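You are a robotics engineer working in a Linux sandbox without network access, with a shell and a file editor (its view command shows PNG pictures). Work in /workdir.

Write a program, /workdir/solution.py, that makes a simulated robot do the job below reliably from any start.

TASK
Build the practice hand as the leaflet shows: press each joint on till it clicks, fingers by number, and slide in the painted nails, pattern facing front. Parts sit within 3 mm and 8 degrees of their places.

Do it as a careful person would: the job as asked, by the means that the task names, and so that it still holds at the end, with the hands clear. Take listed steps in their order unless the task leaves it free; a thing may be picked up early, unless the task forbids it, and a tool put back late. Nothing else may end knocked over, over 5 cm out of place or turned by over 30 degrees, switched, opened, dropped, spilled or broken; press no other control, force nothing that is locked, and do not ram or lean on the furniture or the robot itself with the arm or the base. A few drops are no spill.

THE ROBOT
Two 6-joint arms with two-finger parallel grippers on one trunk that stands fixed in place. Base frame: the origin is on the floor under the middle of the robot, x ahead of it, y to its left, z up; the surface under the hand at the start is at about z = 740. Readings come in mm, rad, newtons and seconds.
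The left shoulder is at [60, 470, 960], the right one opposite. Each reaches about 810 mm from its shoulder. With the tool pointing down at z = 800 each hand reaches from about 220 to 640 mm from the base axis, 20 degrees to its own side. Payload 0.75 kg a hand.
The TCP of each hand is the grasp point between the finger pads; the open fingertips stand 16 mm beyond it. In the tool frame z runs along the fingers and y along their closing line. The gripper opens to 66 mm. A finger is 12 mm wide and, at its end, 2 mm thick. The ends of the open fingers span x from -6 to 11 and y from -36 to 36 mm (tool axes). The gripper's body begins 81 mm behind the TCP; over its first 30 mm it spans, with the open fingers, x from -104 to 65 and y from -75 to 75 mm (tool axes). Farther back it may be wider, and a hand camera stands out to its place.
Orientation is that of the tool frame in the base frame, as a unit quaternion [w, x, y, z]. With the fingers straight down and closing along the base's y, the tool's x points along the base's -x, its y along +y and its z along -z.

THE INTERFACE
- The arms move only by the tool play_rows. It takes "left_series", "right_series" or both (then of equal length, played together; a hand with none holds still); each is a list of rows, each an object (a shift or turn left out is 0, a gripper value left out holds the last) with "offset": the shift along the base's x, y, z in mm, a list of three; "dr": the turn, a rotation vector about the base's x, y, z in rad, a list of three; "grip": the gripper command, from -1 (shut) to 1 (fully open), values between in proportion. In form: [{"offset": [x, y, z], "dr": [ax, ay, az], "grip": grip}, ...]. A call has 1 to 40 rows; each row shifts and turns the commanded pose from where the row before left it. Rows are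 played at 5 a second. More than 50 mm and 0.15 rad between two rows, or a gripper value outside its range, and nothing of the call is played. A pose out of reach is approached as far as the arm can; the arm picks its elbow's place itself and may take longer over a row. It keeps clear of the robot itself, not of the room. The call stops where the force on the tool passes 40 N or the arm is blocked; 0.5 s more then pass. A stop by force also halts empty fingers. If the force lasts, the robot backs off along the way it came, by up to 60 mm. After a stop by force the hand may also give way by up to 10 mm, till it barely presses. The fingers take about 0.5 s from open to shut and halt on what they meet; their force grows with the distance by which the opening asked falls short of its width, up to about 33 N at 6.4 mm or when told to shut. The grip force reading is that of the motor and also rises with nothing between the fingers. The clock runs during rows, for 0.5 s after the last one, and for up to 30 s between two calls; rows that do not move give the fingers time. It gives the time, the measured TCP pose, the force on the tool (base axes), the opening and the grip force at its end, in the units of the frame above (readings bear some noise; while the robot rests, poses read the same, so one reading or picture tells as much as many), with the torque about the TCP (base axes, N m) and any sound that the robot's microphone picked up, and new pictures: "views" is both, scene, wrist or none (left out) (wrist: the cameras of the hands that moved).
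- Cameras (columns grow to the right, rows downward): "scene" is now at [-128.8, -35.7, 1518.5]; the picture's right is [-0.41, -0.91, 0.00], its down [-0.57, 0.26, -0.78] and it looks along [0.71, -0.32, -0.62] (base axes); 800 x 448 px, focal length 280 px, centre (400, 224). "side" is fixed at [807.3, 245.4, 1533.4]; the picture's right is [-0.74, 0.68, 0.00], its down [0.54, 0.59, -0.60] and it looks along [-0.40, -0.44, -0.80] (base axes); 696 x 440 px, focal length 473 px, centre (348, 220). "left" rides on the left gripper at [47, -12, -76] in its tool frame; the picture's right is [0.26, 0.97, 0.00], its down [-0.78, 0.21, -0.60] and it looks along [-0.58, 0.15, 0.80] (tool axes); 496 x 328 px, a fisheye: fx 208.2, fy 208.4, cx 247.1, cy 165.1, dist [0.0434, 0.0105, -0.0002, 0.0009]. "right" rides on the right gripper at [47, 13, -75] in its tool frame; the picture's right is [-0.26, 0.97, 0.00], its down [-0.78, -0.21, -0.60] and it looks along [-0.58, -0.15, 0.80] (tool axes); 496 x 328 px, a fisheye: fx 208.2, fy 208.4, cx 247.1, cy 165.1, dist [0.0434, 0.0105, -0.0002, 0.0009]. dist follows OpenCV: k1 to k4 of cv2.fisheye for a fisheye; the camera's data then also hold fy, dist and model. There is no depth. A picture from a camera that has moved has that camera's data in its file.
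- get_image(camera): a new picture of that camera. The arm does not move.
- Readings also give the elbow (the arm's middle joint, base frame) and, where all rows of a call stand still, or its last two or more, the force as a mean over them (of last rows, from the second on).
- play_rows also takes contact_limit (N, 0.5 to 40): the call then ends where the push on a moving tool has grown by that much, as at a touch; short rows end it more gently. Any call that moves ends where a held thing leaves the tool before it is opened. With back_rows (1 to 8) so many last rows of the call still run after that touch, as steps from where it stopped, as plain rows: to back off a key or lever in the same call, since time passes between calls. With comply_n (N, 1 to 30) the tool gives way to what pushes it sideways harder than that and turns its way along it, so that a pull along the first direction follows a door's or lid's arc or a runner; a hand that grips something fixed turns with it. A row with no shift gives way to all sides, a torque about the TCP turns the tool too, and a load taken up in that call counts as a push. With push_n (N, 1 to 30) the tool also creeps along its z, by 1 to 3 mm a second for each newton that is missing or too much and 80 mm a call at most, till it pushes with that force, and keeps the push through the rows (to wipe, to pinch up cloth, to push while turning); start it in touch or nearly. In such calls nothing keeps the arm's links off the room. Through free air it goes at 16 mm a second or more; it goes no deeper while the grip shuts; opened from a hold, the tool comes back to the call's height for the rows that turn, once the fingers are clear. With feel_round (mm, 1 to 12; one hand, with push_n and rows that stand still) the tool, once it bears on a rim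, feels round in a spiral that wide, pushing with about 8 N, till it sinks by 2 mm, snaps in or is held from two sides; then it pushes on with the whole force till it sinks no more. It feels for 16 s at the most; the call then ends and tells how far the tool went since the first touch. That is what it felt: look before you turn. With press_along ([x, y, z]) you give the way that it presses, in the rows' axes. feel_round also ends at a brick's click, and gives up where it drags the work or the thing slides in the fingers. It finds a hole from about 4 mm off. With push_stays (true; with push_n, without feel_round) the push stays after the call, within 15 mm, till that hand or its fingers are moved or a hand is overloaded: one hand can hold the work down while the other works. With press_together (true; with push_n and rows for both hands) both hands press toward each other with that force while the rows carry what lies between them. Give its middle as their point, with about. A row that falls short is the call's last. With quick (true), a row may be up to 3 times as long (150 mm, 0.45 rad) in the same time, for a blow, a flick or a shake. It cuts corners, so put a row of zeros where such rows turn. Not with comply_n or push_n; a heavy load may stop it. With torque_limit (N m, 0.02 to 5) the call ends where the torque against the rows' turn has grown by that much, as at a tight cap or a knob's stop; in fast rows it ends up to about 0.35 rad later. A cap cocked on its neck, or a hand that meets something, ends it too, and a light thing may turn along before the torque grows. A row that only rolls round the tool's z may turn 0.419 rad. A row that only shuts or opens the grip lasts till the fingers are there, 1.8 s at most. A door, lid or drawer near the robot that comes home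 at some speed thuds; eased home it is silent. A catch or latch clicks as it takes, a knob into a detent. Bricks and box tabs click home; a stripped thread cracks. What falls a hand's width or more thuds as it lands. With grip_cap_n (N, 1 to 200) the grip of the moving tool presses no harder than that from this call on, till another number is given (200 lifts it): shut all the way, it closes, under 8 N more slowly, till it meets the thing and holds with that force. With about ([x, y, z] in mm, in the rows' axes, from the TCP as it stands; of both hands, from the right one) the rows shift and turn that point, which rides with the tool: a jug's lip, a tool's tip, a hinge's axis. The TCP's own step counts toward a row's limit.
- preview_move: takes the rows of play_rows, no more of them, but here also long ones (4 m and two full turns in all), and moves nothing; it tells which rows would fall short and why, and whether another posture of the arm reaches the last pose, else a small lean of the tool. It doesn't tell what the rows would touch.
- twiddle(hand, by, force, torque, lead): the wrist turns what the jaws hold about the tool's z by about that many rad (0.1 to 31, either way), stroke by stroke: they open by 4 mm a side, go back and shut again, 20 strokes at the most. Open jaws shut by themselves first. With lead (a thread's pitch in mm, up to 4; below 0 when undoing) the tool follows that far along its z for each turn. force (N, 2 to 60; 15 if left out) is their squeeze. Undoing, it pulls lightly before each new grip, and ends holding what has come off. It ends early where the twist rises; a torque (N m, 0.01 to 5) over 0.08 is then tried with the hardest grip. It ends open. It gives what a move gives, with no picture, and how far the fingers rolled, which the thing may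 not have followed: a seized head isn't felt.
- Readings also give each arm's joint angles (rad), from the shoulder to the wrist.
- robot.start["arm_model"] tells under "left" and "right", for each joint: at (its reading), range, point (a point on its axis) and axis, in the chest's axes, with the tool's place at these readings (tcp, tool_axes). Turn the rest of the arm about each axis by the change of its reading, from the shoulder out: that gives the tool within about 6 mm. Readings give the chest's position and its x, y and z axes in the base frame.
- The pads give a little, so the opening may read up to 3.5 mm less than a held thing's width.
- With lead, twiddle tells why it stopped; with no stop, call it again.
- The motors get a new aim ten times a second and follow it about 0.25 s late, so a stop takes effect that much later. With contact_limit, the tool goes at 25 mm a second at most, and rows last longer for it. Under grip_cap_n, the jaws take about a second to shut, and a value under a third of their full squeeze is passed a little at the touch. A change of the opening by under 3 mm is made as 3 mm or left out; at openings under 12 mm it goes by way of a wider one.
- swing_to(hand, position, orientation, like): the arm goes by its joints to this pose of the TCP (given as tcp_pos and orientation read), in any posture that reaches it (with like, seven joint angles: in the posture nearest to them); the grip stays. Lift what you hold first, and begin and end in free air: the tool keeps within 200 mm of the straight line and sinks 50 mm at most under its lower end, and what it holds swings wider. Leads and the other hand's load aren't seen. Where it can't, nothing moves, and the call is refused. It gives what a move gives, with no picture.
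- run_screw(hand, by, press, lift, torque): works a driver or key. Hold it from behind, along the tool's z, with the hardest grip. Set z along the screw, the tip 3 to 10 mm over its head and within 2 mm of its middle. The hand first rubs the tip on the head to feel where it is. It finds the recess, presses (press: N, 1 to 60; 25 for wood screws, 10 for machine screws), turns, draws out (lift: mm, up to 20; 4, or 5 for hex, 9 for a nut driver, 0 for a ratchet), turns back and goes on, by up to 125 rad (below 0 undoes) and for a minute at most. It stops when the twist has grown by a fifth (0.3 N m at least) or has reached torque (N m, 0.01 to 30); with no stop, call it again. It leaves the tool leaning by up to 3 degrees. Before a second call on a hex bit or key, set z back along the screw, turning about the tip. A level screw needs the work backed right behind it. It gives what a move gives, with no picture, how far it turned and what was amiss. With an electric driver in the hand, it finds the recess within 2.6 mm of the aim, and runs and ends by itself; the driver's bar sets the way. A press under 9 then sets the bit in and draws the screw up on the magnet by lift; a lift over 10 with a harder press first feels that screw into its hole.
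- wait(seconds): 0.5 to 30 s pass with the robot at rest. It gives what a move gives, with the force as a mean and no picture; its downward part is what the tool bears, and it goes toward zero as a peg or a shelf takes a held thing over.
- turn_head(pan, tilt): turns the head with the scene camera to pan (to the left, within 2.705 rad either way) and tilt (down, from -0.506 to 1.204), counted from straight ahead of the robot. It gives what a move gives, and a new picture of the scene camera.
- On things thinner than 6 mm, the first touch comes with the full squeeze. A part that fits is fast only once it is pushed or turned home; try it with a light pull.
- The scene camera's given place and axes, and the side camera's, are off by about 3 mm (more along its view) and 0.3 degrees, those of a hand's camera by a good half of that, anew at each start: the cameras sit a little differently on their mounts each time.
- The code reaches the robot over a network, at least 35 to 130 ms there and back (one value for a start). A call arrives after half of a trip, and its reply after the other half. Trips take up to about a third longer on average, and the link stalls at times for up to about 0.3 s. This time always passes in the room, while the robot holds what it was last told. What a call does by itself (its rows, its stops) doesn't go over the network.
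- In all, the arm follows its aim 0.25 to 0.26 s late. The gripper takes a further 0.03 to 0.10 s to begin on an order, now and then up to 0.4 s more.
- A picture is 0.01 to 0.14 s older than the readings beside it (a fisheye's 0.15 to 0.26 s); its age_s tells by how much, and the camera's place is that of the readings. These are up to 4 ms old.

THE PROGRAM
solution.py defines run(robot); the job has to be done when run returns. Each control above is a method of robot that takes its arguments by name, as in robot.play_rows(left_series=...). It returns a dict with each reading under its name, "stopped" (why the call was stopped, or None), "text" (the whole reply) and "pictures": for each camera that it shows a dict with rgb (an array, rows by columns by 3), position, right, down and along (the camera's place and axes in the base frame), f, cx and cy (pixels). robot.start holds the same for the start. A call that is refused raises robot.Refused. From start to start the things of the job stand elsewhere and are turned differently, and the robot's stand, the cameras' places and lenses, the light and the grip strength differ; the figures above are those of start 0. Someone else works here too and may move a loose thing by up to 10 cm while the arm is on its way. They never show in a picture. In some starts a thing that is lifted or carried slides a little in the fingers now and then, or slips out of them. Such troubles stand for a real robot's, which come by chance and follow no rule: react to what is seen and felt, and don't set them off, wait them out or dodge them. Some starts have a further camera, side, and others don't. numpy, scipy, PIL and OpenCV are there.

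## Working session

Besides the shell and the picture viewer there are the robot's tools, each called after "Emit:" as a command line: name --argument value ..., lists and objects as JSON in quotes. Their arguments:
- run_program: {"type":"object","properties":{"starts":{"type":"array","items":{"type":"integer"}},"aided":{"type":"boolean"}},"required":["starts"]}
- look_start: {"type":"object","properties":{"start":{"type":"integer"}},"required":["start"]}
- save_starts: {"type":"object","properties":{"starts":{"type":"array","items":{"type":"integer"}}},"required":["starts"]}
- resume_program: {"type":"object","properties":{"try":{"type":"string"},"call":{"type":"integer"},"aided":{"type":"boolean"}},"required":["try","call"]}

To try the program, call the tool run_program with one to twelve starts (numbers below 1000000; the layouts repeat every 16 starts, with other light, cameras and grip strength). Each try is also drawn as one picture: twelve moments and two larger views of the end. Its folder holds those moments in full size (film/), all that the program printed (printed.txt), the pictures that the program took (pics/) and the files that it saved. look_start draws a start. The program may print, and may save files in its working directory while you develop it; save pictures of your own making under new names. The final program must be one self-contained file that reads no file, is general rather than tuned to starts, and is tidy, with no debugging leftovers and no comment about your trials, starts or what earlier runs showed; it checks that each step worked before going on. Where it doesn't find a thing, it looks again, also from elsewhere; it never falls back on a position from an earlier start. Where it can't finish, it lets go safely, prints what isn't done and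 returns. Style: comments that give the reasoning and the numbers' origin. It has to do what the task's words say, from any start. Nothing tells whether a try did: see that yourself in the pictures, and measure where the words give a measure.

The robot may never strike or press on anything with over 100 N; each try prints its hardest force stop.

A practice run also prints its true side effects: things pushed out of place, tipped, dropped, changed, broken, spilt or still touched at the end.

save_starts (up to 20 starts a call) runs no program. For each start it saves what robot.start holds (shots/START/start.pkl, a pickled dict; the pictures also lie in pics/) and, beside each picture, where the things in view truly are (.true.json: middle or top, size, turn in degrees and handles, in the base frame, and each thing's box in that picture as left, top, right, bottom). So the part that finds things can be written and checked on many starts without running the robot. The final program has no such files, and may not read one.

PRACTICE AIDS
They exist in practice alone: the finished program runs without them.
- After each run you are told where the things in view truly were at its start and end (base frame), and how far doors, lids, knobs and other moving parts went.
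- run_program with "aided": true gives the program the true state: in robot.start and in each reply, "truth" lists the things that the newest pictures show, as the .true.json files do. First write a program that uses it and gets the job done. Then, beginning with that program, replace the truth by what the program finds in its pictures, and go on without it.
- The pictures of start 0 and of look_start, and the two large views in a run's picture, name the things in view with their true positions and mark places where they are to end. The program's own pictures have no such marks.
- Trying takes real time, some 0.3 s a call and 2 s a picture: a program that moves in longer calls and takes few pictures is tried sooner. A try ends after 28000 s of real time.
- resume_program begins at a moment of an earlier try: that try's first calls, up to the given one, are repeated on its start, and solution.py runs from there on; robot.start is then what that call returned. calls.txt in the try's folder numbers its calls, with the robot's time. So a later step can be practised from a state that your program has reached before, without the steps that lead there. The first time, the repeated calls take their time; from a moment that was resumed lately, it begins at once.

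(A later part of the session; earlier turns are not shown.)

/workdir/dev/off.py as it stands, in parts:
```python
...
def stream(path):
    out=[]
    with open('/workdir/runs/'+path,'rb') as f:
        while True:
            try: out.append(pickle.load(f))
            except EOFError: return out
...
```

Emit:
run_program --starts '[212,213,214,215,216,217]' --aided true

```text
start 212: the program ran to its end; ended at 3100 s after 1525 calls; force stops 1, the hardest at 40 N; side effects: none; picture: runs/069_start212/film.png
truly, at the start (base frame, mm): wrist cuff middle [499.0, 63.0, 759.0], turned 17.0 degrees; painted nail middle [605.0, -238.0, 769.0], turned -90.0 degrees; painted nail middle [605.0, -198.0, 769.0], turned -90.0 degrees; painted nail middle [605.0, -158.0, 769.0], turned -90.0 degrees; painted nail middle [605.0, -278.0, 769.0], turned -90.0 degrees; practice palm middle [588.0, 138.0, 795.0], turned -90.0 degrees; practice thumb middle [377.0, -272.0, 748.0], turned -173.0 degrees; practice fingertip middle [538.0, -158.0, 766.0], turned -90.0 degrees; practice finger middle [475.0, -158.0, 774.0], turned -90.0 degrees; practice fingertip middle [573.0, -209.0, 757.0], turned -146.0 degrees; practice finger middle [458.0, -321.0, 756.0], turned -19.0 degrees; practice fingertip middle [538.0, -238.0, 766.0], turned -90.0 degrees; practice finger middle [475.0, -198.0, 776.0], turned -90.0 degrees; practice fingertip middle [678.0, -248.0, 749.0], turned 14.0 degrees; practice finger middle [475.0, -238.0, 770.0], turned -90.0 degrees; practice fingertip middle [511.0, -362.0, 750.0], turned 59.0 degrees
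truly, at the end (base frame, mm): wrist cuff middle [542.0, -47.0, 777.0], turned -89.0 degrees; painted nail middle [538.0, 26.0, 902.0], turned -89.0 degrees; painted nail middle [538.0, -9.0, 951.0], turned -91.0 degrees; painted nail middle [538.0, -34.0, 960.0], turned -89.0 degrees; painted nail middle [539.0, -60.0, 955.0], turned -90.0 degrees; painted nail middle [387.0, -44.0, 741.0], turned 9.0 degrees; practice palm middle [542.0, -31.0, 835.0], turned -90.0 degrees; practice thumb middle [542.0, 26.0, 859.0], turned -89.0 degrees; practice fingertip middle [542.0, 26.0, 887.0], turned -88.0 degrees; practice finger middle [542.0, -9.0, 900.0], turned -88.0 degrees; practice fingertip middle [542.0, -9.0, 936.0], turned -93.0 degrees; practice finger middle [542.0, -34.0, 904.0], turned -89.0 degrees; practice fingertip middle [542.0, -34.0, 945.0], turned -89.0 degrees; practice finger middle [542.0, -59.0, 902.0], turned -90.0 degrees; practice fingertip middle [542.0, -60.0, 940.0], turned -90.0 degrees; practice finger middle [542.0, -85.0, 895.0], turned -91.0 degrees
Trouble: dropped on purpose
Trouble: dropped on purpose
Trouble: dropped on purpose
Trouble: dropped on purpose
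Trouble: the right hand was stopped: out of reach
Trouble: dropped on purpose
Trouble: the right hand was stopped: stopped in row 1 (right hand): the force on the tool passed its limit at 40 N (the readings are from after the stop); the commanded pose is now the measured one
Trouble: the jaws missed the nail 5
Trouble: there is no place to watch from
Trouble: there is no place to watch from
Trouble: there is no place to watch from
Trouble: the jaws missed the nail 5
Trouble: there is no place to watch from
Trouble: the jaws missed the nail 5
stopped early
calls 1525 real 4984 s cpu 224

start 213: the program ran to its end; ended at 3658 s after 1663 calls; force stops 0; side effects: none; picture: runs/069_start213/film.png
truly, at the start (base frame, mm): wrist cuff middle [477.0, 77.0, 759.0], turned 119.0 degrees; painted nail middle [605.0, -238.0, 769.0], turned -90.0 degrees; painted nail middle [605.0, -318.0, 769.0], turned -90.0 degrees; painted nail middle [605.0, -198.0, 769.0], turned -90.0 degrees; painted nail middle [605.0, -158.0, 769.0], turned -90.0 degrees; painted nail middle [605.0, -278.0, 769.0], turned -90.0 degrees; practice palm middle [588.0, 138.0, 795.0], turned -90.0 degrees; practice thumb middle [409.0, -309.0, 748.0], turned 82.0 degrees; practice fingertip middle [633.0, -223.0, 757.0], turned -10.0 degrees; practice finger middle [475.0, -158.0, 774.0], turned -90.0 degrees; practice fingertip middle [572.0, -202.0, 757.0], turned -49.0 degrees; practice finger middle [475.0, -318.0, 779.0], turned -90.0 degrees; practice fingertip middle [538.0, -238.0, 766.0], turned -90.0 degrees; practice finger middle [475.0, -198.0, 776.0], turned -90.0 degrees; practice fingertip middle [513.0, -378.0, 749.0], turned -39.0 degrees; practice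 finger middle [475.0, -238.0, 770.0], turned -90.0 degrees
truly, at the end (base frame, mm): wrist cuff middle [544.0, -46.0, 777.0], turned -87.0 degrees; painted nail middle [541.0, 26.0, 902.0], turned -88.0 degrees; painted nail middle [540.0, -8.0, 951.0], turned -93.0 degrees; painted nail middle [604.0, -198.0, 769.0], turned -90.0 degrees; painted nail middle [604.0, -161.0, 769.0], turned -89.0 degrees; practice palm middle [544.0, -31.0, 835.0], turned -90.0 degrees; practice thumb middle [545.0, 26.0, 859.0], turned -89.0 degrees; practice fingertip middle [545.0, 26.0, 887.0], turned -85.0 degrees; practice finger middle [545.0, -9.0, 900.0], turned -89.0 degrees; practice fingertip middle [544.0, -9.0, 936.0], turned -90.0 degrees; practice finger middle [544.0, -34.0, 904.0], turned -90.0 degrees; practice fingertip middle [544.0, -34.0, 945.0], turned -90.0 degrees; practice finger middle [544.0, -59.0, 902.0], turned -89.0 degrees; practice fingertip middle [544.0, -59.0, 940.0], turned -91.0 degrees; practice finger middle [544.0, -85.0, 895.0], turned -93.0 degrees; practice fingertip middle [544.0, -85.0, 927.0], turned -95.0 degrees
Trouble: dropped on purpose
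Trouble: dropped on purpose
Trouble: dropped on purpose
Trouble: dropped on purpose
Trouble: the right hand was stopped: stopped in row 5 (right hand): the held thing left the tool; the commanded pose is now the measured one
Trouble: the tip is not where it was
Trouble: dropped on purpose
Trouble: the nail 4 was not found
Trouble: no grasp reaches the nail 4
Trouble: the nail 4 was not found
Trouble: no grasp reaches the nail 4
Trouble: the nail 4 was not found
Trouble: no grasp reaches the nail 4
Trouble: the nail 4 was not found
Trouble: the nail 4 was not found
stopped early
calls 1663 real 5290 s cpu 272

start 214: the program ran to its end; ended at 4213 s after 1940 calls; force stops 0; side effects: none; picture: runs/069_start214/film.png
truly, at the start (base frame, mm): wrist cuff middle [476.0, 83.0, 759.0], turned 138.0 degrees; painted nail middle [605.0, -238.0, 769.0], turned -90.0 degrees; painted nail middle [605.0, -318.0, 769.0], turned -90.0 degrees; painted nail middle [605.0, -198.0, 769.0], turned -90.0 degrees; painted nail middle [605.0, -158.0, 769.0], turned -90.0 degrees; painted nail middle [605.0, -278.0, 769.0], turned -90.0 degrees; practice palm middle [588.0, 138.0, 795.0], turned -90.0 degrees; practice thumb middle [398.0, -291.0, 748.0], turned -13.0 degrees; practice fingertip middle [629.0, -181.0, 757.0], turned -15.0 degrees; practice finger middle [475.0, -158.0, 774.0], turned -90.0 degrees; practice fingertip middle [459.0, -47.0, 757.0], turned 97.0 degrees; practice finger middle [475.0, -318.0, 779.0], turned -90.0 degrees; practice fingertip middle [518.0, -129.0, 757.0], turned 180.0 degrees; practice finger middle [475.0, -198.0, 776.0], turned -90.0 degrees; practice fingertip middle [636.0, -271.0, 757.0], turned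 -141.0 degrees; practice finger middle [475.0, -238.0, 770.0], turned -90.0 degrees
truly, at the end (base frame, mm): wrist cuff middle [545.0, -48.0, 777.0], turned -90.0 degrees; painted nail middle [543.0, 26.0, 902.0], turned -91.0 degrees; painted nail middle [542.0, -10.0, 951.0], turned -93.0 degrees; painted nail middle [606.0, -199.0, 769.0], turned -90.0 degrees; painted nail middle [627.0, -146.0, 757.0], turned -89.0 degrees; painted nail middle [606.0, -279.0, 769.0], turned -90.0 degrees; practice palm middle [546.0, -32.0, 835.0], turned -92.0 degrees; practice thumb middle [548.0, 25.0, 859.0], turned -91.0 degrees; practice fingertip middle [548.0, 25.0, 887.0], turned -91.0 degrees; practice finger middle [546.0, -10.0, 900.0], turned -91.0 degrees; practice fingertip middle [546.0, -10.0, 936.0], turned -93.0 degrees; practice finger middle [545.0, -35.0, 904.0], turned -92.0 degrees; practice fingertip middle [545.0, -35.0, 945.0], turned -97.0 degrees; practice finger middle [545.0, -61.0, 902.0], turned -93.0 degrees; practice fingertip middle [545.0, -61.0, 940.0], turned -94.0 degrees; practice finger middle [544.0, -86.0, 895.0], turned -93.0 degrees
Trouble: the cuff is not where it was
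Trouble: dropped on purpose
Trouble: no grasp reaches the finger 1
Trouble: dropped on purpose
Trouble: the finger 2 is not where it was
Trouble: dropped on purpose
Trouble: dropped on purpose
Trouble: dropped on purpose
Trouble: the nail 4 was not found
Trouble: the nail 4 was not found
Trouble: no grasp reaches the nail 4
Trouble: the nail 4 was not found
Trouble: no grasp reaches the nail 4
Trouble: the nail 4 was not found
Trouble: the nail 4 was not found
Trouble: no grasp reaches the nail 4
stopped early
calls 1940 real 6092 s cpu 365

start 215: the program ran to its end; ended at 2948 s after 1345 calls; force stops 0; side effects: none; picture: runs/069_start215/film.png
truly, at the start (base frame, mm): wrist cuff middle [462.0, 126.0, 759.0], turned 112.0 degrees; painted nail middle [605.0, -158.0, 769.0], turned -90.0 degrees; practice palm middle [588.0, 138.0, 795.0], turned -90.0 degrees; practice thumb middle [423.0, -317.0, 751.0], turned -132.0 degrees; practice fingertip middle [638.0, -193.0, 757.0], turned 164.0 degrees; practice finger middle [475.0, -158.0, 774.0], turned -90.0 degrees; practice fingertip middle [518.0, -237.0, 757.0], turned 42.0 degrees; practice finger middle [475.0, -318.0, 779.0], turned -90.0 degrees; practice fingertip middle [458.0, -105.0, 757.0], turned -144.0 degrees; practice finger middle [475.0, -198.0, 776.0], turned -90.0 degrees; practice fingertip middle [575.0, -327.0, 757.0], turned -40.0 degrees; practice finger middle [475.0, -238.0, 770.0], turned -90.0 degrees; practice fingertip middle [712.0, -326.0, 749.0], turned -70.0 degrees; practice stand middle [543.0, -48.0, 778.0], turned -90.0 degrees; practice work board middle [543.0, -48.0, 753.0], turned -90.0 degrees
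truly, at the end (base frame, mm): wrist cuff middle [547.0, -44.0, 777.0], turned -85.0 degrees; painted nail middle [558.0, -178.0, 749.0], turned -146.0 degrees; painted nail middle [606.0, -318.0, 769.0], turned -90.0 degrees; painted nail middle [606.0, -198.0, 769.0], turned -90.0 degrees; painted nail middle [606.0, -158.0, 769.0], turned -90.0 degrees; painted nail middle [606.0, -278.0, 769.0], turned -90.0 degrees; practice palm middle [546.0, -29.0, 835.0], turned -85.0 degrees; practice thumb middle [541.0, 28.0, 859.0], turned -85.0 degrees; practice fingertip middle [541.0, 28.0, 887.0], turned -86.0 degrees; practice finger middle [544.0, -6.0, 900.0], turned -86.0 degrees; practice fingertip middle [544.0, -7.0, 936.0], turned -90.0 degrees; practice finger middle [546.0, -32.0, 904.0], turned -86.0 degrees; practice fingertip middle [546.0, -32.0, 945.0], turned -87.0 degrees; practice finger middle [548.0, -57.0, 902.0], turned -87.0 degrees; practice fingertip middle [548.0, -57.0, 940.0], turned -87.0 degrees; practice finger middle [550.0, -82.0, 895.0], turned -87.0 degrees
Trouble: the cuff is not where it was
Trouble: dropped on purpose
Trouble: the finger 2 is not where it was
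Trouble: dropped on purpose
Trouble: dropped on purpose
Trouble: dropped on purpose
Trouble: the tip did not go home
Trouble: dropped on purpose
Trouble: no grasp reaches the nail 1
Trouble: no grasp reaches the nail 1
Trouble: no grasp reaches the nail 1
Trouble: no grasp reaches the nail 1
Trouble: no grasp reaches the nail 1
Trouble: no grasp reaches the nail 1
Trouble: no grasp reaches the nail 1
Trouble: no grasp reaches the nail 1
stopped early
calls 1345 real 4477 s cpu 244

start 216: the program ran to its end; ended at 3500 s after 1707 calls; force stops 0; side effects: ph nail is still touched; picture: runs/069_start216/film.png
truly, at the start (base frame, mm): wrist cuff middle [485.0, 155.0, 759.0], turned 166.0 degrees; painted nail middle [605.0, -238.0, 769.0], turned -90.0 degrees; painted nail middle [605.0, -318.0, 769.0], turned -90.0 degrees; painted nail middle [605.0, -198.0, 769.0], turned -90.0 degrees; painted nail middle [605.0, -158.0, 769.0], turned -90.0 degrees; painted nail middle [605.0, -278.0, 769.0], turned -90.0 degrees; practice palm middle [588.0, 138.0, 795.0], turned -90.0 degrees; practice thumb middle [458.0, -363.0, 748.0], turned 130.0 degrees; practice fingertip middle [581.0, -202.0, 757.0], turned 1.0 degrees; practice finger middle [475.0, -158.0, 774.0], turned -90.0 degrees; practice fingertip middle [560.0, -162.0, 757.0], turned 41.0 degrees; practice finger middle [475.0, -318.0, 779.0], turned -90.0 degrees; practice fingertip middle [518.0, 50.0, 757.0], turned 162.0 degrees; practice finger middle [475.0, -198.0, 776.0], turned -90.0 degrees; practice fingertip middle [688.0, -198.0, 749.0], turned -179.0 degrees; practice finger middle [475.0, -238.0, 770.0], turned -90.0 degrees
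truly, at the end (base frame, mm): wrist cuff middle [543.0, -46.0, 777.0], turned -88.0 degrees; painted nail middle [537.0, 27.0, 902.0], turned -90.0 degrees; painted nail middle [538.0, -9.0, 951.0], turned -85.0 degrees; painted nail middle [608.0, -237.0, 797.0], turned -90.0 degrees; painted nail middle [539.0, -60.0, 955.0], turned -88.0 degrees; painted nail middle [604.0, -279.0, 769.0], turned -90.0 degrees; practice palm middle [542.0, -31.0, 835.0], turned -89.0 degrees; practice thumb middle [541.0, 27.0, 859.0], turned -89.0 degrees; practice fingertip middle [541.0, 27.0, 887.0], turned -89.0 degrees; practice finger middle [542.0, -8.0, 900.0], turned -89.0 degrees; practice fingertip middle [542.0, -8.0, 936.0], turned -84.0 degrees; practice finger middle [542.0, -34.0, 904.0], turned -89.0 degrees; practice fingertip middle [543.0, -34.0, 945.0], turned -90.0 degrees; practice finger middle [543.0, -59.0, 902.0], turned -89.0 degrees; practice fingertip middle [543.0, -59.0, 940.0], turned -89.0 degrees; practice finger middle [543.0, -85.0, 895.0], turned -90.0 degrees
Trouble: dropped on purpose
Trouble: dropped on purpose
Trouble: dropped on purpose
Trouble: dropped on purpose
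Trouble: dropped on purpose
Trouble: the jaws missed the nail 3
Trouble: the nail 3 is not where it was
Trouble: the jaws missed the nail 3
Trouble: there is no place to watch from
Trouble: the right hand was stopped: stopped in row 14 (right hand): the held thing left the tool; the commanded pose is now the measured one
Trouble: the right hand was stopped: stopped in row 5 (right hand): the held thing left the tool; the commanded pose is now the measured one
Trouble: there is no place to watch from
Trouble: there is no place to watch from
stopped early
calls 1707 real 5330 s cpu 246

start 217: the program ran to its end; ended at 2732 s after 1314 calls; force stops 0; side effects: none; picture: runs/069_start217/film.png
truly, at the start (base frame, mm): wrist cuff middle [488.0, 122.0, 759.0], turned -90.0 degrees; painted nail middle [605.0, -238.0, 769.0], turned -90.0 degrees; painted nail middle [605.0, -318.0, 769.0], turned -90.0 degrees; painted nail middle [605.0, -198.0, 769.0], turned -90.0 degrees; painted nail middle [605.0, -158.0, 769.0], turned -90.0 degrees; painted nail middle [605.0, -278.0, 769.0], turned -90.0 degrees; practice palm middle [588.0, 138.0, 795.0], turned -90.0 degrees; practice thumb middle [407.0, -312.0, 748.0], turned 5.0 degrees; practice fingertip middle [583.0, 41.0, 757.0], turned 43.0 degrees; practice finger middle [475.0, -158.0, 774.0], turned -90.0 degrees; practice fingertip middle [559.0, -176.0, 757.0], turned -170.0 degrees; practice finger middle [475.0, -318.0, 779.0], turned -90.0 degrees; practice fingertip middle [538.0, -238.0, 766.0], turned -90.0 degrees; practice finger middle [475.0, -198.0, 776.0], turned -90.0 degrees; practice fingertip middle [504.0, -388.0, 749.0], turned 74.0 degrees; practice finger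 middle [475.0, -238.0, 770.0], turned -90.0 degrees
truly, at the end (base frame, mm): wrist cuff middle [546.0, -52.0, 777.0], turned -90.0 degrees; painted nail middle [316.0, -62.0, 741.0], turned 90.0 degrees; painted nail middle [609.0, -323.0, 769.0], turned -90.0 degrees; painted nail middle [603.0, -217.0, 761.0], turned -14.0 degrees; painted nail middle [610.0, -163.0, 769.0], turned -90.0 degrees; painted nail middle [609.0, -283.0, 769.0], turned -90.0 degrees; practice palm middle [546.0, -36.0, 835.0], turned -92.0 degrees; practice thumb middle [548.0, 21.0, 859.0], turned -92.0 degrees; practice fingertip middle [548.0, 21.0, 887.0], turned -94.0 degrees; practice finger middle [547.0, -14.0, 900.0], turned -94.0 degrees; practice fingertip middle [547.0, -14.0, 936.0], turned -95.0 degrees; practice finger middle [546.0, -39.0, 904.0], turned -92.0 degrees; practice fingertip middle [546.0, -39.0, 945.0], turned -92.0 degrees; practice finger middle [545.0, -65.0, 902.0], turned -92.0 degrees; practice fingertip middle [545.0, -64.0, 940.0], turned -92.0 degrees; practice finger middle [545.0, -90.0, 895.0], turned -92.0 degrees
Trouble: dropped on purpose
Trouble: dropped on purpose
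Trouble: no grasp reaches the finger 2
Trouble: the finger 5 is not where it was
Trouble: the tip is not where it was
Trouble: dropped on purpose
Trouble: dropped on purpose
Trouble: the jaws missed the nail 1
Trouble: no grasp reaches the nail 1
Trouble: no grasp reaches the nail 1
Trouble: the jaws were held up over the nail 1
Trouble: the nail 1 is not in the jaws as it was
Trouble: the nail 1 is not in the jaws as it was
Trouble: the nail 1 is not in the jaws as it was
Trouble: the nail 1 is not in the jaws as it was
Trouble: the nail 1 is not in the jaws as it was
stopped early
calls 1314 real 4471 s cpu 262
```

```bash
cd /workdir; f=runs/069_start217/notes.txt; grep "DROPPED\|TROUBLE\|found\|=====" $f | cut -c1-120 | sed -n '17,200p'
```

```text
[188] TROUBLE dropped on purpose
[190] ===== finger 1 t=422
[199] found finger 1 [468.8  37.8 756.7] lying
[255] ===== finger 2 t=557
[266] DROPPED finger 2 u=0.71 [542.6 -46.4 921.4]
[266] TROUBLE dropped on purpose
[268] ===== finger 2 t=583
[276] found finger 2 [770.  -93.  747.8] lying
[276] TROUBLE no grasp reaches the finger 2
[278] ===== finger 2 t=607
[320] found tip [ 559.9 -251.9  757.8] lying
[320] found tip [582.5  46.6 757.1] lying
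[320] found tip [ 694.8 -270.5  748.8] lying
[320] found tip [ 505.3 -382.4  749.7] lying
[320] found tip [ 560. -171.  757.] lying
[320] found finger 2 [ 492.2 -241.1  757.2] lying
[378] ===== finger 3 t=821
[381] TROUBLE the finger 5 is not where it was
[383] ===== finger 3 t=832
[399] found finger 5 [ 545.6 -176.9  757.2] lying
[399] found finger 4 [ 461.2 -194.2  772. ]
[399] found finger 3 [ 458.1 -314.   774.2]
[438] ===== finger 4 t=943
[476] ===== finger 5 t=1011
[479] TROUBLE the tip is not where it was
[481] ===== finger 5 t=1028
[531] found tip [ 545.4 -254.8  757. ] lying
[531] found tip [ 505.6 -382.9  749.1] lying
[531] found tip [579.8  44.  757.6] lying
[531] found tip [ 695.5 -270.   748.7] lying
[531] found tip [ 545.7 -174.5  757.5] lying
[531] found finger 5 [ 459.3 -234.2  765.2]
[567] ===== tip 1 t=1208
[611] DROPPED tip u=0.73 [486.1  37.7 887.1]
[611] TROUBLE dropped on purpose
[613] ===== tip 1 t=1309
[622] found tip [482.6  44.6 756.1] lying
[634] DROPPED tip u=0.57 [ 594.2 -123.9  926.2]
[634] TROUBLE dropped on purpose
[636] ===== tip 1 t=1364
[644] found tip [ 563.3 -187.1  755.7] lying
[718] ===== tip 1 t=1519
[802] ===== tip 1 t=1696
[891] ===== tip 5 t=1880
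[933] ===== tip 2 t=1955
[997] ===== tip 2 t=2082
[1079] ===== tip 4 t=2251
[1119] ===== tip 3 t=2319
[1161] ===== nail 1 t=2393
[1172] TROUBLE the jaws missed the nail 1
[1174] ===== nail 1 t=2418
[1189] found nail 1 [521.8 -92.9 764.4] lying
[1197] TROUBLE no grasp reaches the nail 1
[1199] ===== nail 1 t=2484
[1213] found nail 1 [ 589.9 -198.6  752.7] lying
[1221] TROUBLE no grasp reaches the nail 1
[1223] ===== nail 1 t=2546
[1237] found nail 1 [ 608.  -236.3  769.1]
[1244] TROUBLE the jaws were held up over the nail 1
[1246] ===== nail 1 t=2599
[1265] TROUBLE the nail 1 is not in the jaws as it was
[1267] ===== nail 1 t=2637
[1277] TROUBLE the nail 1 is not in the jaws as it was
[1279] ===== nail 1 t=2659
[1286] TROUBLE the nail 1 is not in the jaws as it was
[1288] ===== nail 1 t=2676
[1295] TROUBLE the nail 1 is not in the jaws as it was
[1297] ===== nail 1 t=2693
[1304] TROUBLE the nail 1 is not in the jaws as it was
[1314] ===== nail 1 t=2730
```

```bash
cd /workdir; f=runs/069_start217/notes.txt; sed -n '/^\[268\]/,/^\[400\]/p' $f | grep -v "\] to \|bear" | cut -c1-170 | awk 'NR<12 || (NR>30 && NR<75)'; echo; sed -n '/^\[1161\]/,/^\[1200\]/p' $f | cut -c1-190; cd dev; cat > t138.py <<'E'
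from off import *
run=sys.argv[1];last={}
for n,k,kw,r in stream(run+'/calls.pkl'):
    for t in r.get('truth') or []:
        if any(x in t['name'] for x in sys.argv[2:]):
            s=(t['centre'],t['yaw'],t['tilt'])
            if last.get(t['name'])!=s: print(n,t['name'],s)
            last[t['name']]=s
E
sed -i '1a import sys' t138.py; python t138.py 069_start217 board | head -30
```

```text
[268] ===== finger 2 t=583
[270]    look r board 100/113 stand 74/75 palm 208/216 [-0.3 -0.2  0.4 -0.   0.2 -0.1] stand [-0.1 -0.1 -1.8]
[272]    look r board 119/133 stand 76/79 palm 198/234 finger1 33/43 [ 0.4 -0.   0.  -0.1  0.1 -0.2] stand [ 0.2 -0.  -1.9]
[274]    look r board 82/86 stand 82/87 palm 92/100 finger1 10/12 [ 0.5 -0.4  0.2  0.   0.4 -0. ] stand [ 0.3 -0.3 -1.8]
[276]    look r board 92/102 stand 75/80 palm 195/222 finger1 42/46 [ 0.8 -0.1  0.1  0.1  0.1 -0.1] stand [ 0.3  0.2 -2. ]
[276]    spot [768. -92.] finger 2 13 0.60
[276] found finger 2 [770.  -93.  747.8] lying
[276] TROUBLE no grasp reaches the finger 2
[278] ===== finger 2 t=607
[280]    look r board 26/26 [-0.1 -0.  -0.   0.1  0.  -0.1] stand [ 0.3  0.2 -2. ]
[282]    look r board 25/25 [ 0.1  0.   0.1  0.1 -0.  -0.1] stand [ 0.3  0.2 -2. ]
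[320]    spot [ 560. -252.] tip 383 0.89
[320]    spot [582.  46.] tip 267 0.89, finger 2 146 0.61
[320]    spot [ 694. -270.] tip 396 0.92
[320]    spot [ 508. -384.] tip 306 0.93
[320]    spot [ 560. -172.] tip 278 0.93
[320]    spot [ 492. -242.] finger 2 201 0.78, tip 89 0.73
[320] found tip [ 559.9 -251.9  757.8] lying
[320] found tip [582.5  46.6 757.1] lying
[320] found tip [ 694.8 -270.5  748.8] lying
[320] found tip [ 505.3 -382.4  749.7] lying
[320] found tip [ 560. -171.  757.] lying
[320] found finger 2 [ 492.2 -241.1  757.2] lying
[320] finger 2 [ 492.2 -241.1  757.2] right 6.9 az-9 t0 [ -6.9 -11.3  19.1] makeshift
[322]    look r board 147/161 stand 26/27 [-0.6 -0.1  1.  -0.1  0.   0.1] stand [-2.2  0.1 -1.6]
[322]    locate finger 2 75/82 [-0.1  0.  -0.2  0.1 -0.6  2.1] [89, 18, 6, -35, 25, -19, 16, 82, 70, 4, 2, 22]
[326] reached [-1.4 -0.3 -0.5 -0.4  0.4  0.6] [ 2.3  1.6 -1.2]
[327] gripped 17.0 [ 1.8  0.8 -0.1]
[329]    look r board 27/119 [-0.4  0.2 -0.2 -0.1  0.2  0.2] stand [-2.2  0.1 -1.6]
[329]    locate finger 2 7/42 FAILED [  -0.3   -0.     0.3   -0.5   -0.1 -133.9] [-92, -76, -58, -103, -52, -68, -97, -88, -103, -85, -80, -73, -95]
[329]    locate finger 2 82/93 [ 12.7  -6.7   1.9 -18.9 -39.6   1.6] [-41, -96, -73, -35, -102, -112, -37, 84, 6, -95, -68, -140, -133, -89]
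[329] in hand [  2.8   1.9  -1.1  -3.2  -0.5 -43.8]
[331]    look r board 17/34 stand 9/38 palm 0/10 [ 1.   0.5  0.3 -0.1 -0.   0.1] stand [-2.1  0.  -1.6]
[331]    locate finger 2 99/111 [ 0.4  0.4  0.2  0.  -0.7  0.9]
[334] put [-0.3  0.3 -0.  -0.3  0.3 -0.1] [0.7 2.8 3.2] at [390.  -60.  748.9] az154 t4 lying
[336] finger 2 [390.  -60.  748.9] left 1.7 az-90 t45H [-2.7 -4.6 32.3]
[339]    look l board 0/22 stand 0/25 [ 0. -0.  0. -0. -0. -0.] stand [-2.1  0.  -1.6]
[339]    locate finger 2 85/94 [ -4.3   2.6   1.   -0.8  -0.2 -23.6] [70, 45, 17, -18, 45, 20, 64, 73, 30, 8, 42, 34, 78]
[343] reached [ 0.2 -0.2  0.8  0.6  0.6  0.1] [-2.1  2.3  1.7]
[344] gripped 17.0 [-2.4  3.1  2.4]
[346]    look l board 1/10 stand 0/31 [ 0.  0.  0. -0. -0.  0.] stand [-2.1  0.  -1.6]
[346]    locate finger 2 97/114 [ 0.2  0.8  0.2  0.  -0.2 -5. ] [112, 25, 5, -73, 39, -32, -12, 108, -5, 6, -30, 33]
[346] in hand [-1.6  0.4  0.8  3.6  0.4  3.4]
[348] stand? [21.  0. 14. 10.] [ 40.   0. 214.  55.]
[348]    look l board 21/32 palm 149/172 finger1 53/61 [ 0.2  1.3 -0.3  0.3 -0.2  0.6] stand [ 1.7 -9.7 -3.8]
[349] watch az90 t72 220.0
[351]    look r board 31/49 palm 26/27 [ 0.7  0.1 -0.1  0.1 -0.4 -0. ] stand [ 1.9 -9.4 -3.6]
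[352]    locate finger 2 96/126 [ 0.1  0.2 -0.3 -1.1 -0.2 -1.1] [94, -16, -30, -79, 1, 0, -18, 93, -34, -13, -78, -8]
[352]    look l board 51/87 palm 201/227 finger1 47/52 finger2 97/126 [-0.  -0.5  0.3  0.  -0.1 -0. ] stand [ 1.7 -9.  -3.6]
[352] miss [ 1.6  0.6  0.   0.1 -1.6  1.5]
[354]    look r board 33/49 palm 25/26 [ 0.3 -0.1 -0.2 -0.  -0.2  0.2] stand [ 1.6 -8.6 -3.5]
[355]    locate finger 2 98/126 [-0.1  0.1 -0.1  0.1  0.1  0.1]
[355]    look l board 55/83 palm 198/222 finger1 44/49 finger2 99/127 [ 0.3  0.1  0.1  0.  -0.1  0.1] stand [ 1.6 -8.4 -3.5]
[355] miss [-0.3 -1.3  1.9 -0.3  0.1  0.3]
[361]    look r board 33/48 palm 25/26 [ 0.3 -0.1  0.  -0.  -0.1  0.2] stand [ 1.5 -8.  -3.5]

[1161]    look l board 12/12 palm 87/97 finger1 24/30 finger2 26/40 finger4 37/39 finger3 44/46 tip 29/30 tip 32/37 tip 42/43 finger5 32/34 tip 31/40 tip 13/24 [ 0.2 -0.1 -0.2 -0.  -0.1  0.1
[1161] ===== nail 1 t=2393
[1161] nail 1 [ 605.8 -232.5  769. ] right 8.0 az90 t52 [ 5.7 -0.  40.9]
[1164]    look r board 53/190 stand 40/51 palm 6/9 tip 11/11 tip 14/15 finger5 9/9 tip 10/11 tip 10/10 [ 2.3  0.8 -1.4  0.2 -0.2  0.1] stand [ 1.7 -8.2 -3.8]
[1164]    locate nail 1 0/0 FAILED [ 0.   0.2  0.  -0.   0.   0. ]
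[1170] reached [ 0.2 -0.1  0.9 -0.3 -0.6 -0.1] [0.8 0.3 1.3]
[1171] gripped 0.0 [-1.4  0.7  1.1]
[1172] TROUBLE the jaws missed the nail 1
[1174] ===== nail 1 t=2418
[1177]    look r board 54/122 palm 96/110 finger1 26/27 finger2 28/37 finger4 37/39 finger3 39/44 tip 47/48 tip 39/43 tip 35/40 finger5 32/33 tip 45/46 tip 38/46 [ 1.4  0.9 -1.9  0.2 -0.7  1
[1180]    look l board 51/91 palm 87/114 finger1 24/27 finger2 24/37 finger4 29/39 finger3 35/42 tip 41/43 tip 39/42 tip 36/44 finger5 30/32 tip 29/39 tip 36/41 [ 1.1  1.5 -2.  -0.2 -0.6  1.
[1183]    look r board 33/208 [ 0.4  0.9 -0.7  0.4  0.3  0.7] stand [-1.4 -7.6 -2.6]
[1185]    look r board 26/172 stand 57/58 palm 15/17 [ 0.9  2.6 -1.4  0.5 -0.1  0.2] stand [-2.3 -9.2 -3. ]
[1187]    look r board 47/239 stand 34/34 palm 15/15 tip 6/8 tip 13/13 tip 14/15 finger5 15/15 tip 8/8 tip 7/11 [ 2.8  2.3 -1.3  0.1 -0.1  0.1] stand [-0.6 -7.7 -3.8]
[1189]    look r board 24/192 stand 30/30 [ 1.2  2.4 -1.8  0.6 -0.4 -0.2] stand [-1.8 -7.3 -3.9]
[1189]    spot [ 606. -364.] nail 1 -61 0.29
[1189]    spot [ 586. -260.] nail 1 -11 0.47
[1189]    spot [ 586. -288.] nail 1 -28 0.43
[1189]    spot [524. -88.] nail 1 25 0.73
[1189] found nail 1 [521.8 -92.9 764.4] lying
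[1191]    look r board 26/173 stand 64/66 palm 102/128 finger4 65/66 finger3 41/42 tip 11/11 tip 25/25 finger5 48/53 [ 0.6  0.4 -0.1  0.1  0.2  0.1] stand [ 0.4 -9.8 -3.2]
[1193]    look r board 31/176 stand 82/94 palm 87/107 finger4 52/53 finger3 33/33 finger5 48/52 [-1.1  1.  -0.  -0.   0.3 -0.1] stand [  0.8 -11.2  -4. ]
[1195]    look r board 23/90 stand 85/93 palm 87/94 finger1 18/21 finger2 20/24 finger4 16/16 finger3 16/16 tip 12/13 finger5 30/30 tip 11/13 [-0.2  0.4 -0.7  0.1 -0.1  0.1] stand [  1.2 -10
[1197]    look r board 24/99 stand 79/80 palm 27/28 tip 13/13 tip 9/9 finger5 15/18 tip 10/10 [ 1.5  0.4 -0.8  0.1 -0.  -0.1] stand [ 1. -8. -4.]
[1197] examine 4.0
[1197] TROUBLE no grasp reaches the nail 1
[1199] ===== nail 1 t=2484
[1201]    look r board 55/124 palm 101/116 finger1 26/27 finger2 28/36 finger4 37/39 finger3 37/43 tip 47/49 tip 39/43 tip 36/40 finger5 31/32 tip 43/45 tip 38/44 [ 1.4  1.2 -2.2  0.1 -0.6  
[1204]    look l board 52/90 palm 93/117 finger1 25/27 finger2 24/37 finger4 31/38 finger3 34/42 tip 44/46 tip 36/42 tip 35/43 finger5 31/32 tip 34/38 tip 39/43 [ 0.9  1.5 -2.  -0.2 -0.6  1.
[1207]    look r board 23/133 stand 70/71 palm 103/117 finger4 45/57 finger3 24/32 tip 54/62 tip 42/60 finger5 43/47 tip 3/34 [ 1.2 -0.2 -1.   0.1  0.2 -0.2] stand [ 1.2 -9.9 -3.8]
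[1209]    look r board 37/216 stand 66/67 palm 116/141 finger1 20/23 finger2 19/22 finger4 27/33 finger3 16/16 tip 18/20 tip 22/31 tip 30/34 finger5 35/42 tip 18/20 tip 12/15 [ 4.9  0.6 -0.2
[1211]    look r board 47/138 stand 74/76 palm 32/35 tip 13/15 tip 30/30 finger5 24/33 [ 3.8  0.2 -1.4  0.2  0.1  0.3] stand [ 1.3 -6.7 -3.3]
[1213]    look r board 11/161 stand 61/71 palm 101/120 finger1 21/22 finger2 16/17 finger4 16/16 finger3 16/16 tip 36/39 tip 31/33 tip 49/51 finger5 29/29 tip 28/33 tip 16/22 [ 1.4  1.  -1.5
[1213]    spot [664. -30.] nail 1 -12 0.17
[1213]    spot [506. -78.] nail 1 -53 0.32
[1213]    spot [642. -82.] nail 1 -1 0.49
[1213]    spot [650. -64.] nail 1 -25 0.16
[1213]    spot [ 642. -110.] nail 1 -12 0.20
[1213]    spot [ 588. -198.] nail 1 23 0.60
[1213] found nail 1 [ 589.9 -198.6  752.7] lying
[1215]    look r board 28/231 [ 0.  -0.1 -0.3  0.1  0.3  0.3] stand [ 1.2 -9.2 -3.7]
[1217]    look r board 19/173 stand 43/43 [ 1.3  0.6 -0.   0.4 -0.2  0.2] stand [ 0.1 -9.1 -4. ]
[1219]    look r board 54/163 stand 12/17 [ 1.2  1.4  1.3 -0.2 -1.   0.4] stand [-1.1 -5.8 -4. ]
[1221]    look r board 65/211 stand 54/59 palm 19/19 finger1 6/6 tip 14/15 tip 7/7 finger5 10/10 tip 9/9 [-0.4 -0.5  0.1 -0.  -0.  -0.1] stand [ 0.7 -5.7 -3.4]
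[1221] examine 4.0 0.46 0.58
[1221] TROUBLE no grasp reaches the nail 1
[1223] ===== nail 1 t=2546
[1225]    look r board 119/124 stand 6/6 palm 101/116 finger1 25/27 finger2 29/38 finger4 36/38 finger3 37/44 tip 45/48 tip 39/44 tip 40/42 finger5 31/32 tip 40/43 tip 41/45 [ 1.1  0.5 -1.6 
[1228]    look l board 61/92 palm 92/115 finger1 25/28 finger2 24/38 finger4 33/38 finger3 34/42 tip 39/43 tip 38/42 tip 35/42 finger5 28/33 tip 40/42 tip 37/43 [ 0.5  1.3 -1.6 -0.2 -0.3  0.
[1231]    look r board 189/217 stand 30/38 palm 17/18 finger5 7/7 [ 5.1  2.3 -0.5  0.2 -0.5  1.2] stand [-0.3 -2.1 -3. ]
[1233]    look r board 74/189 stand 51/51 palm 12/12 [ 1.6  1.8 -0.5  0.1  0.1  0.9] stand [-1.  -6.4 -3.5]
[1235]    look r board 61/233 stand 49/49 palm 22/22 tip 5/7 tip 12/12 tip 7/12 finger5 16/16 tip 9/18 [ 0.5  1.7  0.2 -0.1  0.1  0. ] stand [-0.4 -4.8 -3.1]
[1237]    look r board 173/189 stand 32/32 [ 4.8  2.6 -1.5  0.1 -0.8  0.9] stand [-0.3 -1.6 -3. ]
[1237] found nail 1 [ 608.  -236.3  769.1]
[1237] nail 1 [ 608.  -236.3  769.1] right 9.9 az87 t46 [ 4.6 -0.  41.5]
[1239]    look r board 53/202 stand 40/43 palm 5/8 tip 11/11 tip 15/15 tip 10/11 tip 6/6 [-0.6  1.  -1.6  0.2  0.2 -0.9] stand [-0.1 -2.2 -3.7]
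[1239]    locate nail 1 0/7 FAILED [ 0.  0.  0. -0. -0. -0.]
[1243] LAG 7.9 [-13.3  -1.   11.8]
[1244] reached [-0.8  4.2  7.8  1.3  0.4  1.8] [-7.6  0.7  7.1]
[1244] TROUBLE the jaws were held up over the nail 1
[1246] ===== nail 1 t=2599
[1246] nail 1 [ 608.  -236.3  769.1] right 11.1 az87 t46 [ 4.6 -0.  41.5]
[1248]    look r board 43/202 stand 32/35 palm 5/6 tip 6/8 tip 14/14 tip 8/9 tip 10/10 tip 7/8 [ 0.4  0.5 -0.4  0.   0.1 -0.5] stand [ 0.  -2.6 -3.7]
[1248]    locate nail 1 0/0 FAILED [0. 0. 0. 0. 0. 0.]
[1256] reached [ 0.9 -1.7 -0.5  0.5  0.9  1.9] [3.8 2.8 1.5]
[1257] gripped 1.2 [3.1 2.9 1.1]
[1259]    look r board 108/172 stand 19/29 [-0.9  2.9 -0.2 -0.2  1.1  0. ] stand [-0.1 -2.5 -3.7]
[1259]    locate nail 1 4/8 FAILED [-0.1 -0.1  0.   0.1 -0.3 -0. ]
[1259] in hand [-2.  -0.   1.9  0.   0.6  0. ]
[1261]    look r board 43/44 finger2 4/9 tip 13/41 tip 10/27 [-0.9  1.  -0.1  0.4  0.6  0.3] stand [ 0.7 -3.4 -5.1]
[1262] watch az-59 t48 140.0
[1264]    look l board 97/103 palm 36/49 finger2 12/27 finger4 14/16 finger3 16/16 tip 20/28 tip 28/29 tip 29/34 finger5 18/22 tip 29/35 tip 30/34 [-2.   1.6 -0.8 -0.   0.2 -0.4] stand [ 0.3
[1265]    locate nail 1 21/52 FAILED [ 0.8  0.5  0.6 -1.2  7.   0.3]
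[1265]    locate nail 1 33/68 FAILED [ 9.2 -0.3 -2.7  3.8 15.1 -5.1] [-23, -36, -33, -43, -22, -35, -34, -17]
[1265] TROUBLE the nail 1 is not in the jaws as it was
[1267] ===== nail 1 t=2637
[1270]    look r board 42/42 finger1 11/12 finger2 6/11 tip 21/21 tip 19/20 tip 33/33 tip 25/25 [-0.5 -0.1 -0.5  0.   0.1 -0. ] stand [ 0.3  0.7 -1.8]
[1271] watch az-59 t60 140.0
[1273]    look l board 35/44 palm 9/16 finger2 17/27 finger4 12/16 finger3 16/16 tip 24/27 tip 12/13 tip 30/34 finger5 20/24 tip 35/40 tip 25/28 [-0.4  0.8 -0.1 -0.   0.5 -0.4] stand [ 0.9 -
[1274]    locate nail 1 12/30 FAILED [ 1.4  0.4  0.4 -1.4  6.   0.2]
[1274]    locate nail 1 23/34 [ 14.7   0.2  -5.    5.8 -10.8   2.6] [-6, -7, -9, -6, 2, -25, -30, -2]
[1274]    look r board 76/85 palm 8/16 finger1 11/14 finger2 26/37 finger4 14/16 finger3 16/16 tip 42/46 tip 21/22 tip 27/32 finger5 17/17 tip 61/67 tip 47/49 nail1 24/35 [-0.7  0.4 -0.5  0.
[1274] miss [ 1.4 12.3  6.1  9.7  5.6 -2.9]
[1276]    look l board 36/43 palm 10/15 finger2 22/24 finger4 16/16 finger3 16/16 tip 24/27 tip 13/13 tip 27/32 finger5 17/17 tip 35/39 tip 24/28 [ 0.   0.3 -0.3  0.1 -0.   0. ] stand [ 0.3 
[1277]    locate nail 1 8/32 FAILED [ 0.3  0.2  0.5 -0.   3.  -0.2]
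[1277]    locate nail 1 17/35 FAILED [-22.7   2.2  12.4  -7.4  49.7  -3.3] [-37, -20, -27, -22, -41, -23, -39, -21]
[1277] TROUBLE the nail 1 is not in the jaws as it was
[1279] ===== nail 1 t=2659
[1282]    look r board 19/19 tip 32/32 tip 12/12 [-0.  -0.   0.4 -0.  -0.   0. ] stand [ 0.5 -0.1 -1.7]
[1283] watch az-59 t48 140.0
[1285]    look l board 104/107 palm 59/82 finger2 18/28 finger4 13/16 finger3 16/16 tip 20/23 tip 45/45 tip 21/26 finger5 21/23 tip 39/40 tip 11/25 [-0.4  1.2  0.1  0.1  0.4 -0.3] stand [-0.
[1286]    locate nail 1 24/65 FAILED [-0.6 -0.3 -1.1  0.1 -1.1 -0.1]
[1286]    locate nail 1 21/62 FAILED [-1.1 -0.2 -1.4  0.5  1.5 -1.2] [-21, -46, -36, -24, -37, -34, -41]
[1286] TROUBLE the nail 1 is not in the jaws as it was
[1288] ===== nail 1 t=2676
[1291]    look r board 25/25 tip 35/35 tip 29/29 [-0.3  0.2  0.3 -0.  -0.1  0.2] stand [ 0.3 -0.2 -1.9]
[1292] watch az-59 t48 140.0
[1294]    look l board 94/95 palm 30/42 finger2 20/27 finger4 14/16 finger3 16/16 tip 18/25 tip 17/17 tip 26/33 finger5 16/19 tip 37/41 tip 32/33 [-1.   1.2 -0.2  0.   0.3 -0.3] stand [-0.1 
[1295]    locate nail 1 17/68 FAILED [-0.2 -0.4 -1.1  0.7  0.2 -0.3]
[1295]    locate nail 1 26/61 FAILED [-5.1  0.4  1.8  2.6 11.6 -1.8] [-18, -64, -51, -30, -48, -50, -46]
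[1295] TROUBLE the nail 1 is not in the jaws as it was
[1297] ===== nail 1 t=2693
[1300]    look r board 23/23 tip 12/12 tip 34/34 tip 30/30 [-0.2 -0.1 -0.1  0.  -0.1  0. ] stand [ 0.3 -0.2 -1.7]
[1301] watch az-59 t48 140.0
[1303]    look l board 96/101 palm 37/49 finger2 20/28 finger4 16/16 finger3 16/16 tip 23/27 tip 25/25 tip 31/35 finger5 17/19 tip 35/40 tip 30/33 [-0.6  1.3 -0.3  0.1  0.3 -0.3] stand [-0.1
[1304]    locate nail 1 9/43 FAILED [-0.3 -0.1 -0.1  0.5  0.  -0.2]
[1304]    locate nail 1 20/37 FAILED [-2.7  1.4  7.8 -3.3 21.2 -1.5] [-49, -20, -42, -12, -63, -41, -20, -16]
[1304] TROUBLE the nail 1 is not in the jaws as it was
[1308]    look r board 7/7 [-0.8  0.  -1.  -0.3  0.3  0.3] stand [-0.2 -0.3 -2.1]
[1308]    locate nail 1 2/30 FAILED [ 0.1  0.1  0.1 -0.2  0.2  0.1]
[1308]    locate nail 1 28/31 [-18.2   1.5   6.5  -4.3  35.7  -0.7] [-18, 1, 6, -6, -39, -35, -41, -30]
[1311] put [-0.1 -0.5 -1.5 -0.2 -0.7 -1.9] [1.5 2.3 1.1] at [311.9 -58.2 756.9] az-169 t36H lying
[1314] ===== nail 1 t=2730
```

```bash
cd /workdir; ls; wc -l src/*.py; ls runs | tail -12
```

```text
dev
pics
runs
shots
solution.py
src
start0
tools
v
   166 src/a_math.py
   236 src/b_shapes.py
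   302 src/c_vision.py
   290 src/d_arm.py
   138 src/e_clearance.py
   304 src/f_parts.py
   338 src/g_finding.py
   211 src/h_bench.py
   215 src/i_scout.py
   375 src/j_hands.py
   195 src/k_job.py
  2770 total
068_start206
068_start207
068_start208
068_start209
068_start210
068_start211
069_start212
069_start213
069_start214
069_start215
069_start216
069_start217
```

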